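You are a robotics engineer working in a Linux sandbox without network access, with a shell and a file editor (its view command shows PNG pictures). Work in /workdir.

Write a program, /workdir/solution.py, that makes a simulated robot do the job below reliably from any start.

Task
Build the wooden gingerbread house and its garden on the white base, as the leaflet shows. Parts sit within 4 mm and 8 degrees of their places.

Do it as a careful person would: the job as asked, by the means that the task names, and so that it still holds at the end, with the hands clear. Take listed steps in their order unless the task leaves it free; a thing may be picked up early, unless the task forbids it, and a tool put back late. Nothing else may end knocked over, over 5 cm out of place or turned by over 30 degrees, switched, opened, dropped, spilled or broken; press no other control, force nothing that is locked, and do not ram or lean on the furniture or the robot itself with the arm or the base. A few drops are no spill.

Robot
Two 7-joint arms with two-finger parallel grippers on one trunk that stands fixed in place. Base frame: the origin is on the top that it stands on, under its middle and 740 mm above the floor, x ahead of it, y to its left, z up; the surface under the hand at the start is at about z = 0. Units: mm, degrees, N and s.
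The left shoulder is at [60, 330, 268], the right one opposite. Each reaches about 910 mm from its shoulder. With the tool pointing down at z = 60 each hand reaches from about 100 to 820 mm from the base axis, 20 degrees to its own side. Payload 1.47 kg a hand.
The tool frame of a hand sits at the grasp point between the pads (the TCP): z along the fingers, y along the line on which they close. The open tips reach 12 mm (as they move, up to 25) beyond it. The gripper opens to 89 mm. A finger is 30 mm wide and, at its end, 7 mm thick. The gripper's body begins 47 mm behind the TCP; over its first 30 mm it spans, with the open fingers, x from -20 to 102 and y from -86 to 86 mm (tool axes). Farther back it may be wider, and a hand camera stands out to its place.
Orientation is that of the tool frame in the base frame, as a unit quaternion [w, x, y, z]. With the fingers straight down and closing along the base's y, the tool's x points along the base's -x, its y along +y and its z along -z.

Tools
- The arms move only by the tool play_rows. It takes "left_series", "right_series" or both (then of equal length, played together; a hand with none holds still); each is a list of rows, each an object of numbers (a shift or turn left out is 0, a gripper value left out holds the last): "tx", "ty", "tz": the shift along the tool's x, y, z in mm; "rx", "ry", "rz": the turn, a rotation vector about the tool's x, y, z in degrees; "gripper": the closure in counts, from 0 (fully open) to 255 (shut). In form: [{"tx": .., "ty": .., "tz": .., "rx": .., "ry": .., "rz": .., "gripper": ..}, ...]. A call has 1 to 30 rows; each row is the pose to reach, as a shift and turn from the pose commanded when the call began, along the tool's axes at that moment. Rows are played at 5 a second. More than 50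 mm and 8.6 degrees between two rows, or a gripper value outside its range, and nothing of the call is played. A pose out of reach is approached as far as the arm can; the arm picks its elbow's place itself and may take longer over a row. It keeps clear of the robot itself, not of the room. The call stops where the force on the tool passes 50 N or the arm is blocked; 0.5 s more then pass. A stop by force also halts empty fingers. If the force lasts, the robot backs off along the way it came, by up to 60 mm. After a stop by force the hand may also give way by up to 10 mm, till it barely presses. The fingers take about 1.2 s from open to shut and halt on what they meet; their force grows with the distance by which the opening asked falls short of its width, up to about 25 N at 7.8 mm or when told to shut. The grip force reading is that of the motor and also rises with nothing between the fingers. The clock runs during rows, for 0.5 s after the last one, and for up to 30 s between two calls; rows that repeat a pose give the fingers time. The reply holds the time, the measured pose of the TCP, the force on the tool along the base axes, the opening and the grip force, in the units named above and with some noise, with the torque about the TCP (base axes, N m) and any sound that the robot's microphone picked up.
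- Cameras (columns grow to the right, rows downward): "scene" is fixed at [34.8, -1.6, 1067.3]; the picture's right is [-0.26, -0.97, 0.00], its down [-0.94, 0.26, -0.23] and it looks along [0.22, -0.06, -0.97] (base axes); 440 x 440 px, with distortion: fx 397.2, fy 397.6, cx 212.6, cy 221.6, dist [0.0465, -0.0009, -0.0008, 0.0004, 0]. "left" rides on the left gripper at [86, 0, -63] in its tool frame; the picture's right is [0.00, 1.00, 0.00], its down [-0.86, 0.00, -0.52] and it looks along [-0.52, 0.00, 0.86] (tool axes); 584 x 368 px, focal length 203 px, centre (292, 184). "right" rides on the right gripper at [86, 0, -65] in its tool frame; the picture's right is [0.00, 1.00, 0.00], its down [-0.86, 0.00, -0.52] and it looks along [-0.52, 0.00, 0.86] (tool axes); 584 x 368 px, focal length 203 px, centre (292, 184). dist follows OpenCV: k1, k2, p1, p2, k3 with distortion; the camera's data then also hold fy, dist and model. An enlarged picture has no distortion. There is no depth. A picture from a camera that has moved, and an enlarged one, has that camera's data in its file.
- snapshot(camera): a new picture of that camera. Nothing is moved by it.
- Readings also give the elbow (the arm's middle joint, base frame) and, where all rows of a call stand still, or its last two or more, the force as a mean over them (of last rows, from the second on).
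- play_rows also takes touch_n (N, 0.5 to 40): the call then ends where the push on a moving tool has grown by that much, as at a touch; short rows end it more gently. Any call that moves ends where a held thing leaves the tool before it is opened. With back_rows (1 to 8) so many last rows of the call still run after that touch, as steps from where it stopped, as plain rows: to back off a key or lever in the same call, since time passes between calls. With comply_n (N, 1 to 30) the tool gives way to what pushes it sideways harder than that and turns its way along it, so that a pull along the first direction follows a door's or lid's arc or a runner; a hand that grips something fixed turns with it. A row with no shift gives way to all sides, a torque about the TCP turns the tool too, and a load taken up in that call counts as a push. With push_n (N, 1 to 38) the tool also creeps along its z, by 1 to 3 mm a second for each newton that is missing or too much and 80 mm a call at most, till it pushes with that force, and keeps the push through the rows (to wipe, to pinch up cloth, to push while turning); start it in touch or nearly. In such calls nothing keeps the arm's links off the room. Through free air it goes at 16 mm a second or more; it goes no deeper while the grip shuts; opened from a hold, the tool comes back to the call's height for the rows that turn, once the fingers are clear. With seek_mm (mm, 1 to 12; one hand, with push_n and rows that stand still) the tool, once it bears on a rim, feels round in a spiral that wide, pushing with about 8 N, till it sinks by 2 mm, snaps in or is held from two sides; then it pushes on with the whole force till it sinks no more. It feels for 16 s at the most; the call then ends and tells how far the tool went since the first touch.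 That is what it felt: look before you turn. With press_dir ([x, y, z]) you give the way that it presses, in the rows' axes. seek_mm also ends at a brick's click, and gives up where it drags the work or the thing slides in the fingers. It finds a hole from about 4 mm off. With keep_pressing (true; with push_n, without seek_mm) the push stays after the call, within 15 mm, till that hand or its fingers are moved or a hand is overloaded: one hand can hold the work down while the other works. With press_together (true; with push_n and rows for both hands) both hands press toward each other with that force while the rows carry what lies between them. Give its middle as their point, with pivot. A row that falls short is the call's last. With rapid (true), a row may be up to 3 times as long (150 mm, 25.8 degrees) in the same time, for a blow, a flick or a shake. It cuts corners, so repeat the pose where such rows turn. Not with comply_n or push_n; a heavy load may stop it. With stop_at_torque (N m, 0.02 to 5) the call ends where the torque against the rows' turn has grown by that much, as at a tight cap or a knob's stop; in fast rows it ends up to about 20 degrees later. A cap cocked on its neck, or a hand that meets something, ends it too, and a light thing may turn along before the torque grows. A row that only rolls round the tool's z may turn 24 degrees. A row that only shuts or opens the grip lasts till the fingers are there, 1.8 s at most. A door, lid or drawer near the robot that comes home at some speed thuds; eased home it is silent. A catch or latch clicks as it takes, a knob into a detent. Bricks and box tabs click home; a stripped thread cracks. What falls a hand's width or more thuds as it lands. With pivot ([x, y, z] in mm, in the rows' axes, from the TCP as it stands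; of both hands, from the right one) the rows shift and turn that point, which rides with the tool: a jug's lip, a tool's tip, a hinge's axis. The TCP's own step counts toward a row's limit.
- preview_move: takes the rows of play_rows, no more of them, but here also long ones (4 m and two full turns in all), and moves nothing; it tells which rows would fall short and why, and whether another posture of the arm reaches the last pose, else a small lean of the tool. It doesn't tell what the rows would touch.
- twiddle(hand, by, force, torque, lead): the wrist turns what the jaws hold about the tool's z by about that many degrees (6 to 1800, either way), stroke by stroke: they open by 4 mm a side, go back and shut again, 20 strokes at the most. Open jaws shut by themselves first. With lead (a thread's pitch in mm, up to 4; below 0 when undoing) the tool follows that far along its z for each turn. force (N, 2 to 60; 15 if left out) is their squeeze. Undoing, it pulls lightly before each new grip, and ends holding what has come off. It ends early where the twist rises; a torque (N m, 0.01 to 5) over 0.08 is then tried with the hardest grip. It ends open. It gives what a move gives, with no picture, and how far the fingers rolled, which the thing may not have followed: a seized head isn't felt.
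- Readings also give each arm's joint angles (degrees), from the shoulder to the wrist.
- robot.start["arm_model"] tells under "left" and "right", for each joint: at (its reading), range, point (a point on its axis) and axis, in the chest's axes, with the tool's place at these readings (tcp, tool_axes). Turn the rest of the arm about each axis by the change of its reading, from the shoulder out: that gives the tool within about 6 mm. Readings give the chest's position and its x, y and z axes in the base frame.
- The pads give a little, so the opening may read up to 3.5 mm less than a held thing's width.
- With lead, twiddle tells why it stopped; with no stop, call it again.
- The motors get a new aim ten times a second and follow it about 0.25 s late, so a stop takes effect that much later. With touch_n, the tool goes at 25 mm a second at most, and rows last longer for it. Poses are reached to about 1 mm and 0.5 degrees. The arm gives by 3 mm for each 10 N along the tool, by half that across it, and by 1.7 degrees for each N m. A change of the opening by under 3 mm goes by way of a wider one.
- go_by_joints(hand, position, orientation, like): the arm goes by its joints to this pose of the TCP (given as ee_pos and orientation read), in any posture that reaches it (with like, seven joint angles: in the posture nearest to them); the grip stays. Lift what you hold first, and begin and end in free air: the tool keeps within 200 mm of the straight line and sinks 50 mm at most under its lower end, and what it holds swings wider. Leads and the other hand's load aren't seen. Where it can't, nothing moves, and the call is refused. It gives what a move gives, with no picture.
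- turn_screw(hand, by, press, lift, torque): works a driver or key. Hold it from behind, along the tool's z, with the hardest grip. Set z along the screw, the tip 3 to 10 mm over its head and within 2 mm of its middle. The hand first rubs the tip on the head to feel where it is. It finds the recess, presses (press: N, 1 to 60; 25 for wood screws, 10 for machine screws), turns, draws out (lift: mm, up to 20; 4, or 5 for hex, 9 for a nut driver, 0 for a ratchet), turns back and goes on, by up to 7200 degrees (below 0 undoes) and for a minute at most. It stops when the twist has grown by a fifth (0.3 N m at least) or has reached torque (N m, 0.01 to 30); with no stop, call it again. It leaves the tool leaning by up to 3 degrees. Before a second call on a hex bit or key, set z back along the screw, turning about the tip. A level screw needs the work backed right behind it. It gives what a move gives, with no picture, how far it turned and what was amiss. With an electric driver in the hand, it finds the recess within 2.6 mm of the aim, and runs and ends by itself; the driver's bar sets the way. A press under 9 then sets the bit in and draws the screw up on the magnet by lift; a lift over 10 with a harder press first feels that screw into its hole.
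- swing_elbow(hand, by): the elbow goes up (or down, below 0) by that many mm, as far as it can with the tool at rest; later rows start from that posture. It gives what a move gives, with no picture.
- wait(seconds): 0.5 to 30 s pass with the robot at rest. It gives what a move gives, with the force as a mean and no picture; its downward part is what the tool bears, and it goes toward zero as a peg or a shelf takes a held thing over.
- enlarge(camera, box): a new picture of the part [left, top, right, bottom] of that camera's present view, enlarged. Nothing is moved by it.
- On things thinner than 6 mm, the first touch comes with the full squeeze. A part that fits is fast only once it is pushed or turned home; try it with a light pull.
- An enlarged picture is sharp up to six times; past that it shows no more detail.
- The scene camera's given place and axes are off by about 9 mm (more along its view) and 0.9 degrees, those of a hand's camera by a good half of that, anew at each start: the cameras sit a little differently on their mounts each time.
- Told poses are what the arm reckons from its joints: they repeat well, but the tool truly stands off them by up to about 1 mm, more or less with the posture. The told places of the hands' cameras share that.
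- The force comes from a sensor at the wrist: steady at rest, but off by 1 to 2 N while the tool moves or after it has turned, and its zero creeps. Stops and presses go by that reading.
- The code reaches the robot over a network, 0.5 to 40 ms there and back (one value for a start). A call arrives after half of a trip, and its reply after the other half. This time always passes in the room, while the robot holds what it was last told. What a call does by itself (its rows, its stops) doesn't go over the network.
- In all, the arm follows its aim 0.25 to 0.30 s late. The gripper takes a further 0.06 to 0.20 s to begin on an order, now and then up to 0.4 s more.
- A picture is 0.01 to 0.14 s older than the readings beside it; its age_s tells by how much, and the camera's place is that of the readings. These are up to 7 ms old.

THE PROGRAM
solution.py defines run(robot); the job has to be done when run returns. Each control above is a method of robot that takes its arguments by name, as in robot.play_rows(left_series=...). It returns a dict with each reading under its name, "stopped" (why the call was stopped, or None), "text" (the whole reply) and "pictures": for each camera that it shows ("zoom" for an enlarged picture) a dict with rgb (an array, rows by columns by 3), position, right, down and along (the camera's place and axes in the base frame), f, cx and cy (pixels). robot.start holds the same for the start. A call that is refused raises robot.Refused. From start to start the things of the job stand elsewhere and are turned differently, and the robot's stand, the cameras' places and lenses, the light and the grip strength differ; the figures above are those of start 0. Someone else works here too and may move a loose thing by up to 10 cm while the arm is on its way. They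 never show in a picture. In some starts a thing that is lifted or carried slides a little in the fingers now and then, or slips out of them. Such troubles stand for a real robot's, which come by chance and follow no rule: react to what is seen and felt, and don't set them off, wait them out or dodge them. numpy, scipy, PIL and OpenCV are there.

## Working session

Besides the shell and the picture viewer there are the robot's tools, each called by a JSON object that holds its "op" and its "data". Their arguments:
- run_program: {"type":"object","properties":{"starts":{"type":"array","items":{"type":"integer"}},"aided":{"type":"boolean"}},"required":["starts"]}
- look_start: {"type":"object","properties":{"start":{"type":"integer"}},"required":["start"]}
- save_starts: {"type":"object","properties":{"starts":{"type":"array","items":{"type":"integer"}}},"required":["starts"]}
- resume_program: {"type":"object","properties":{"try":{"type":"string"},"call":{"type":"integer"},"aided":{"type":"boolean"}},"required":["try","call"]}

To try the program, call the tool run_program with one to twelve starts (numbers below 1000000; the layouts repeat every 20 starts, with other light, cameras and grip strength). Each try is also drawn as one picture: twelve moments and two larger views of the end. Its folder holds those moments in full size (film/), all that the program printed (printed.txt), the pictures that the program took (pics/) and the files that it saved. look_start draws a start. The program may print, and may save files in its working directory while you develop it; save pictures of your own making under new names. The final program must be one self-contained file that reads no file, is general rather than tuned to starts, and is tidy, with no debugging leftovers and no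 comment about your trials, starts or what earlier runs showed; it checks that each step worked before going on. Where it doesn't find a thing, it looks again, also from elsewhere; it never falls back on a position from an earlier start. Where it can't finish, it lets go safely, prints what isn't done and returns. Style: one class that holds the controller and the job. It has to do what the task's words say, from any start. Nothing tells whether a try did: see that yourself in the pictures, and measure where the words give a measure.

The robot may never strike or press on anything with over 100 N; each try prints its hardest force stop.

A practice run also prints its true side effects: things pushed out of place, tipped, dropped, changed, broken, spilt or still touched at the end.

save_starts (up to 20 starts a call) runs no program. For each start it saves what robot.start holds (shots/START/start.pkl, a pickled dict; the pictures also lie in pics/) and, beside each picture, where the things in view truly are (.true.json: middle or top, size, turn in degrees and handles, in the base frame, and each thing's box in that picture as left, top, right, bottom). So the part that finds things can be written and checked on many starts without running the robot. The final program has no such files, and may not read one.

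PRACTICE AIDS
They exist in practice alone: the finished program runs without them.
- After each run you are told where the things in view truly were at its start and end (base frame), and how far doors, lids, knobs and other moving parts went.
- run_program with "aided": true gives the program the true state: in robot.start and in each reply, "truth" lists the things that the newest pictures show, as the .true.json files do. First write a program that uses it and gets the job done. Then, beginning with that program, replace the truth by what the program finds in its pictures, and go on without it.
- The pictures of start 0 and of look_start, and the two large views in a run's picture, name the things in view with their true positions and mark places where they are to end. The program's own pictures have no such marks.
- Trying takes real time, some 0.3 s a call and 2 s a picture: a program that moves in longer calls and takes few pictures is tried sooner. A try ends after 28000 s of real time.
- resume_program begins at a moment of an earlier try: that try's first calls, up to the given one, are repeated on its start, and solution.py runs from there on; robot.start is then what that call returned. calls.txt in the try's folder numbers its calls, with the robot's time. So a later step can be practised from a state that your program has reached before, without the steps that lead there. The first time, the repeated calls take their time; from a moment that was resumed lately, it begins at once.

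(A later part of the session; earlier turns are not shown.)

View /workdir/runs/044_start250/film.png

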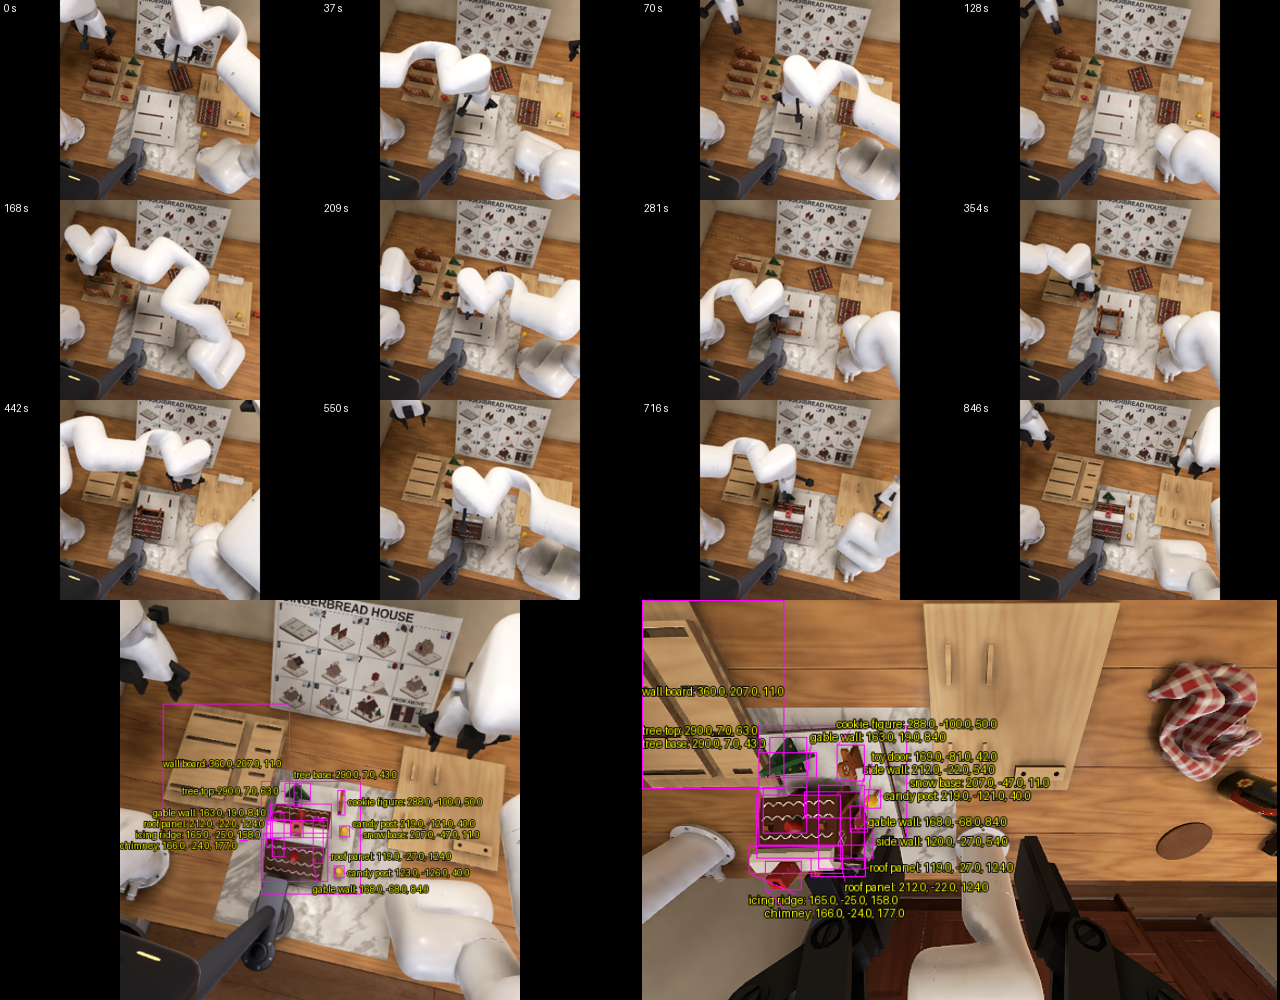

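View /workdir/runs/044_start244/film.png

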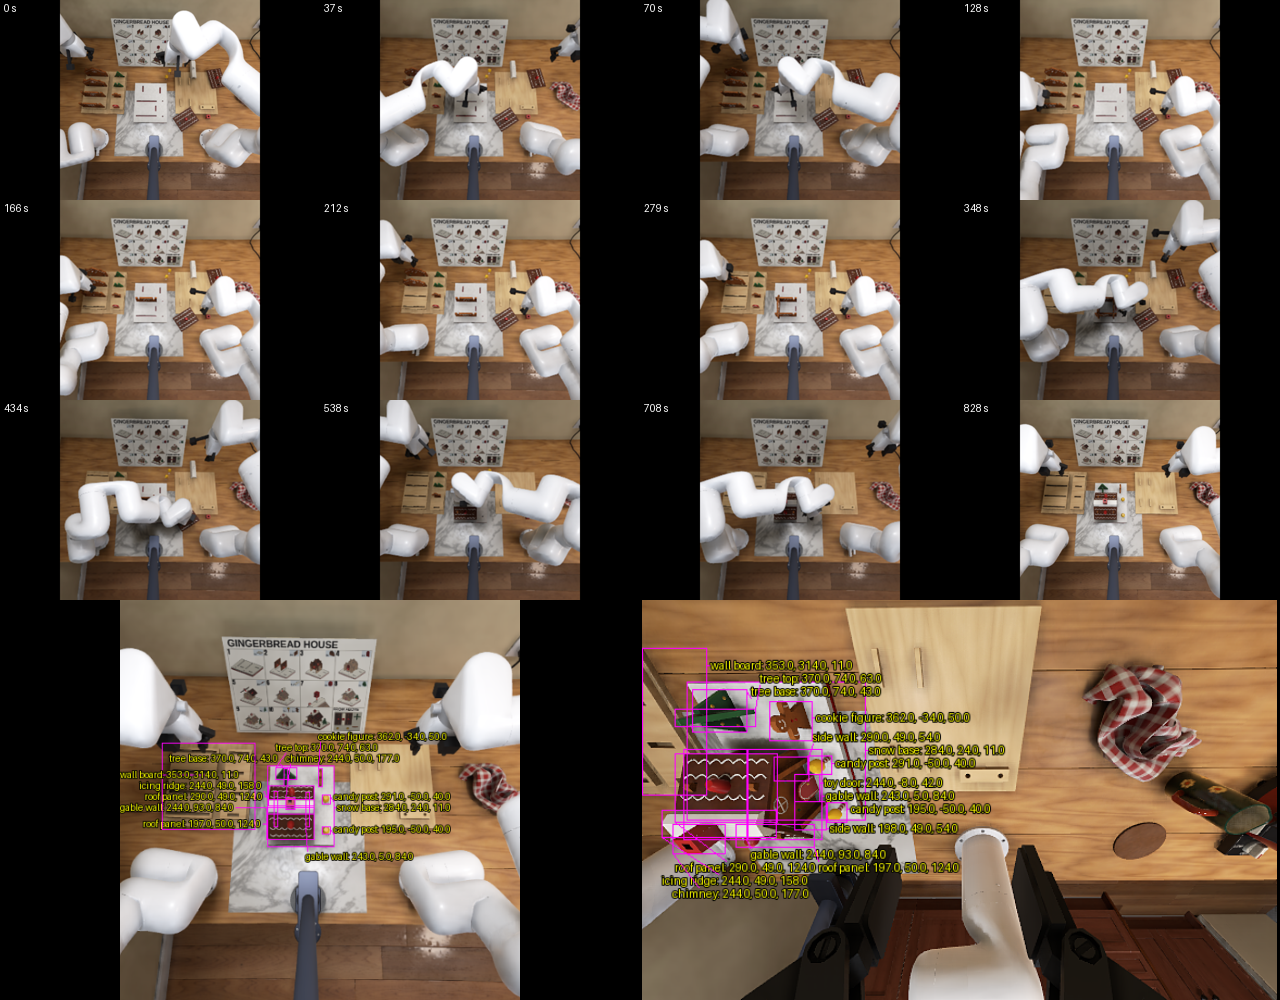

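View /workdir/runs/044_start254/film.png

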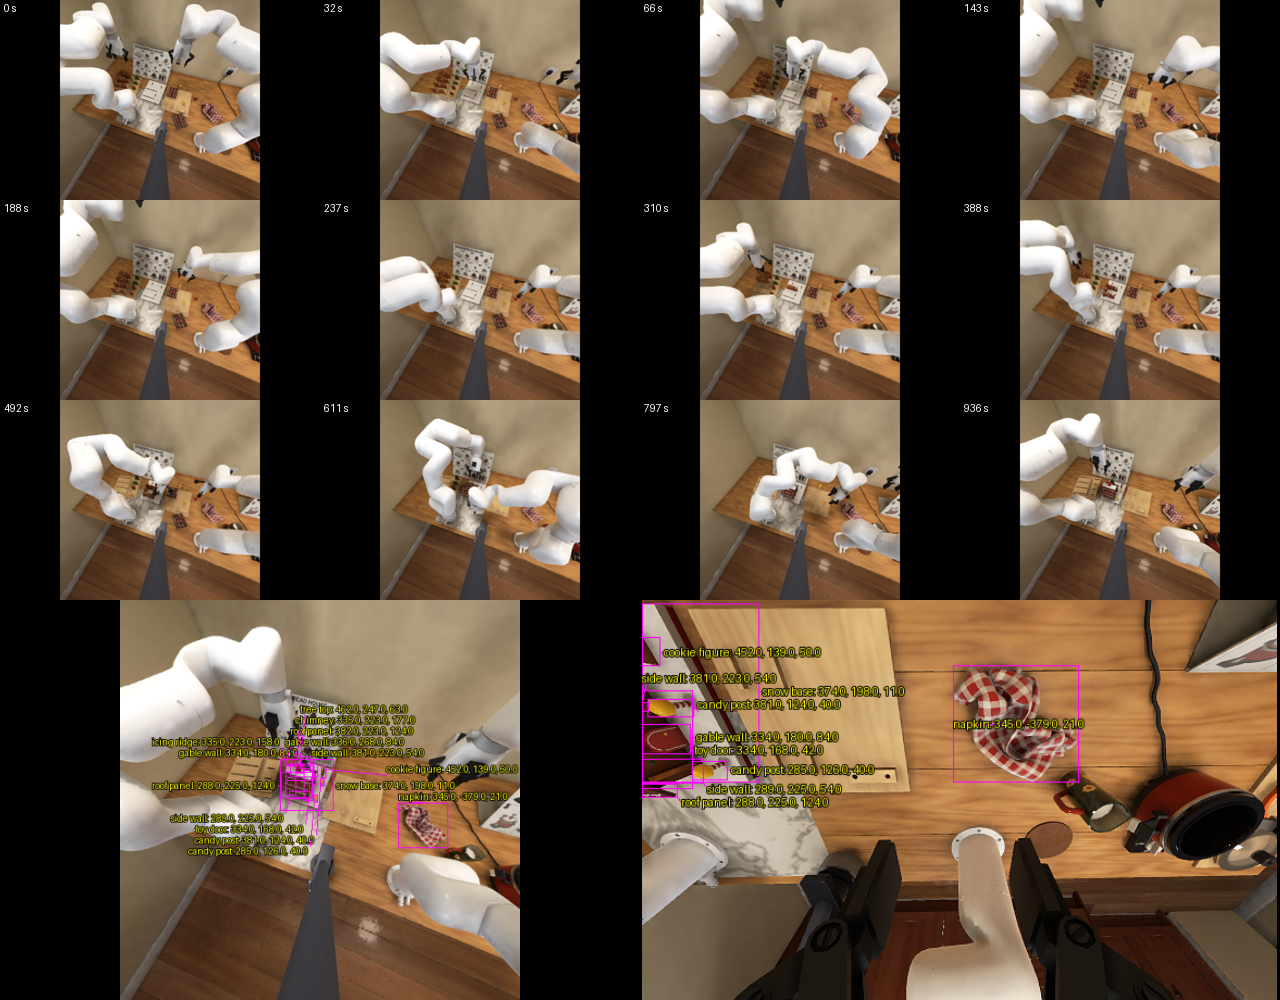

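```bash
cd /workdir && cat > tools/measure044.py <<'E'
import numpy as np
# order: base, 2 side, 2 gable, 2 roof, ridge, chimney, door, tree base, tree top, figure, 2 posts; x y z yaw
D={
241:"295 -77 11 0;302 -52 54 -91;210 -51 54 89;256 -7 84 179;256 -96 84 180;209 -51 124 180;303 -52 124 180;256 -52 158 180;256 -52 177 0;255 -108 42 180;382 -27 43 0;383 -28 63 -90;373 -136 50 0;303 -151 40 97;207 -151 40 -107",
242:"184 154 11 0;98 179 54 90;190 179 54 90;144 135 84 -180;143 223 84 0;190 179 124 -180;97 178 124 -180;143 179 158 0;144 179 177 1;144 123 42 -179;270 205 43 -180;270 204 63 90;263 97 50 1;192 80 40 57;97 80 40 100",
244:"284 24 11 0;198 49 54 90;290 49 54 -90;244 93 84 0;243 5 84 180;290 49 124 180;197 50 124 0;244 49 158 0;244 50 177 -91;244 -8 42 -179;370 74 43 0;370 74 63 90;362 -34 50 180;291 -50 40 -142;195 -50 40 131",
246:"336 26 11 -89;361 112 54 -180;361 20 54 -180;405 66 84 90;317 66 84 -90;362 19 124 -90;361 113 124 -90;362 66 158 -90;362 66 177 -90;304 66 42 91;387 -60 43 90;387 -60 63 0;279 -52 50 90;261 18 40 30;261 113 40 -15",
248:"280 -101 11 -175;368 -118 54 -85;277 -127 54 96;327 -166 84 6;318 -79 84 -174;276 -127 124 -174;369 -118 124 6;322 -123 158 6;323 -123 177 -175;317 -66 42 6;200 -159 43 -175;200 -159 63 -85;197 -51 50 -174;266 -28 40 -133;361 -19 40 161",
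249:"355 130 11 -90;380 216 54 -180;380 124 54 -180;336 170 84 -90;424 170 84 90;381 123 124 90;381 217 124 -90;382 170 158 -90;382 170 177 0;323 170 42 90;405 44 43 90;405 44 63 0;297 52 50 90;281 122 40 -174;281 218 40 -31",
250:"207 -47 11 3;212 -22 54 -87;120 -27 54 93;163 19 84 4;168 -68 84 -177;119 -27 124 -177;212 -22 124 3;165 -25 158 3;166 -24 177 -87;169 -81 42 -176;290 7 43 -177;290 7 63 -87;288 -100 50 3;123 -126 40 133;219 -121 40 98",
253:"273 -87 11 -167;273 -113 54 -77;363 -93 54 -77;308 -60 84 -167;328 -146 84 -167;273 -114 124 13;364 -92 124 13;318 -103 158 -167;318 -103 177 103;305 -47 42 13;201 -155 43 13;201 -156 63 -77;184 -48 50 14;342 4 40 -160;249 -17 40 -85",
254:"374 198 11 -1;289 225 54 -91;381 223 54 -91;334 180 84 179;336 268 84 -1;382 223 124 -1;288 225 124 179;335 223 158 179;335 223 177 179;334 168 42 180;462 247 43 179;462 247 63 89;452 139 50 179;381 124 40 -173;285 126 40 179",
256:"266 75 11 -94;297 158 54 176;291 67 54 176;338 109 84 86;250 116 84 -94;291 66 124 -94;298 159 124 -94;296 112 158 -94;296 112 177 176;237 117 42 87;310 -15 43 86;311 -15 63 -4;203 1 50 -94;198 168 40 -63;192 72 40 -132",
257:"308 -118 11 -18;321 -95 54 -107;234 -68 54 73;264 -123 84 162;291 -39 84 163;322 -96 124 -17;233 -67 124 -17;277 -82 158 -17;277 -82 177 163;259 -136 42 163;405 -96 43 162;405 -96 63 -108;365 -197 50 162;293 -191 40 -104;202 -162 40 -49",
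259:"306 21 11 5;310 46 54 -85;218 37 54 -85;260 86 84 5;268 -2 84 -174;218 37 124 -175;311 46 124 5;264 41 158 -175;264 42 177 6;269 -14 42 -174;387 79 43 5;387 78 63 -85;389 -29 50 -175;225 -61 40 10;321 -52 40 126"}
S=[((6,25,54),(-86,25,54)),90,180];G=[((-40,69,84),(-40,-19,84)),0,180];R=[((-86.7,25,124),(6.7,25,124)),0,180];P=[((-88,-74,40),(8,-74,40)),0,1e-9]
goals=[S,S,G,G,R,R,[((-40,25,158),),0,180],[((-40,25,177),),0,90],[((-40,-31.5,42),),0,180],[((86,50,43),),0,180],[((86,50,63),),90,180],[((78,-58,50),),0,180],P,P]
names="side side gable gable roof roof ridge chimney door tbase ttop figure post post".split()
for k,s in D.items():
    a=np.array([r.split() for r in s.split(';')],float);b=a[0];t=np.radians(b[3]);M=np.array([[np.cos(t),np.sin(t)],[-np.sin(t),np.cos(t)]])
    e=[(min(np.linalg.norm(np.r_[M@(p[:2]-b[:2]),p[2]]-q) for q in g[0]),abs((p[3]-b[3]-g[1]+g[2]/2)%g[2]-g[2]/2)) for p,g in zip(a[1:],goals)]
    e=np.array(e);print(k,'worst %.1f mm (%s), %.0f deg'%(e[:,0].max(),names[e[:,0].argmax()],e[:,1].max()))
E
python tools/measure044.py; cmp solution.py runs/044_start250/solution.py && echo same file
```

```text
241 worst 2.2 mm (ttop), 1 deg
242 worst 1.4 mm (figure), 1 deg
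244 worst 1.0 mm (roof), 1 deg
246 worst 1.8 mm (ridge), 1 deg
248 worst 1.5 mm (tbase), 1 deg
249 worst 2.0 mm (ridge), 0 deg
250 worst 1.1 mm (ridge), 1 deg
253 worst 1.5 mm (roof), 1 deg
254 worst 1.2 mm (tbase), 1 deg
256 worst 2.5 mm (ridge), 1 deg
257 worst 1.3 mm (door), 1 deg
259 worst 1.5 mm (roof), 1 deg
same file
```

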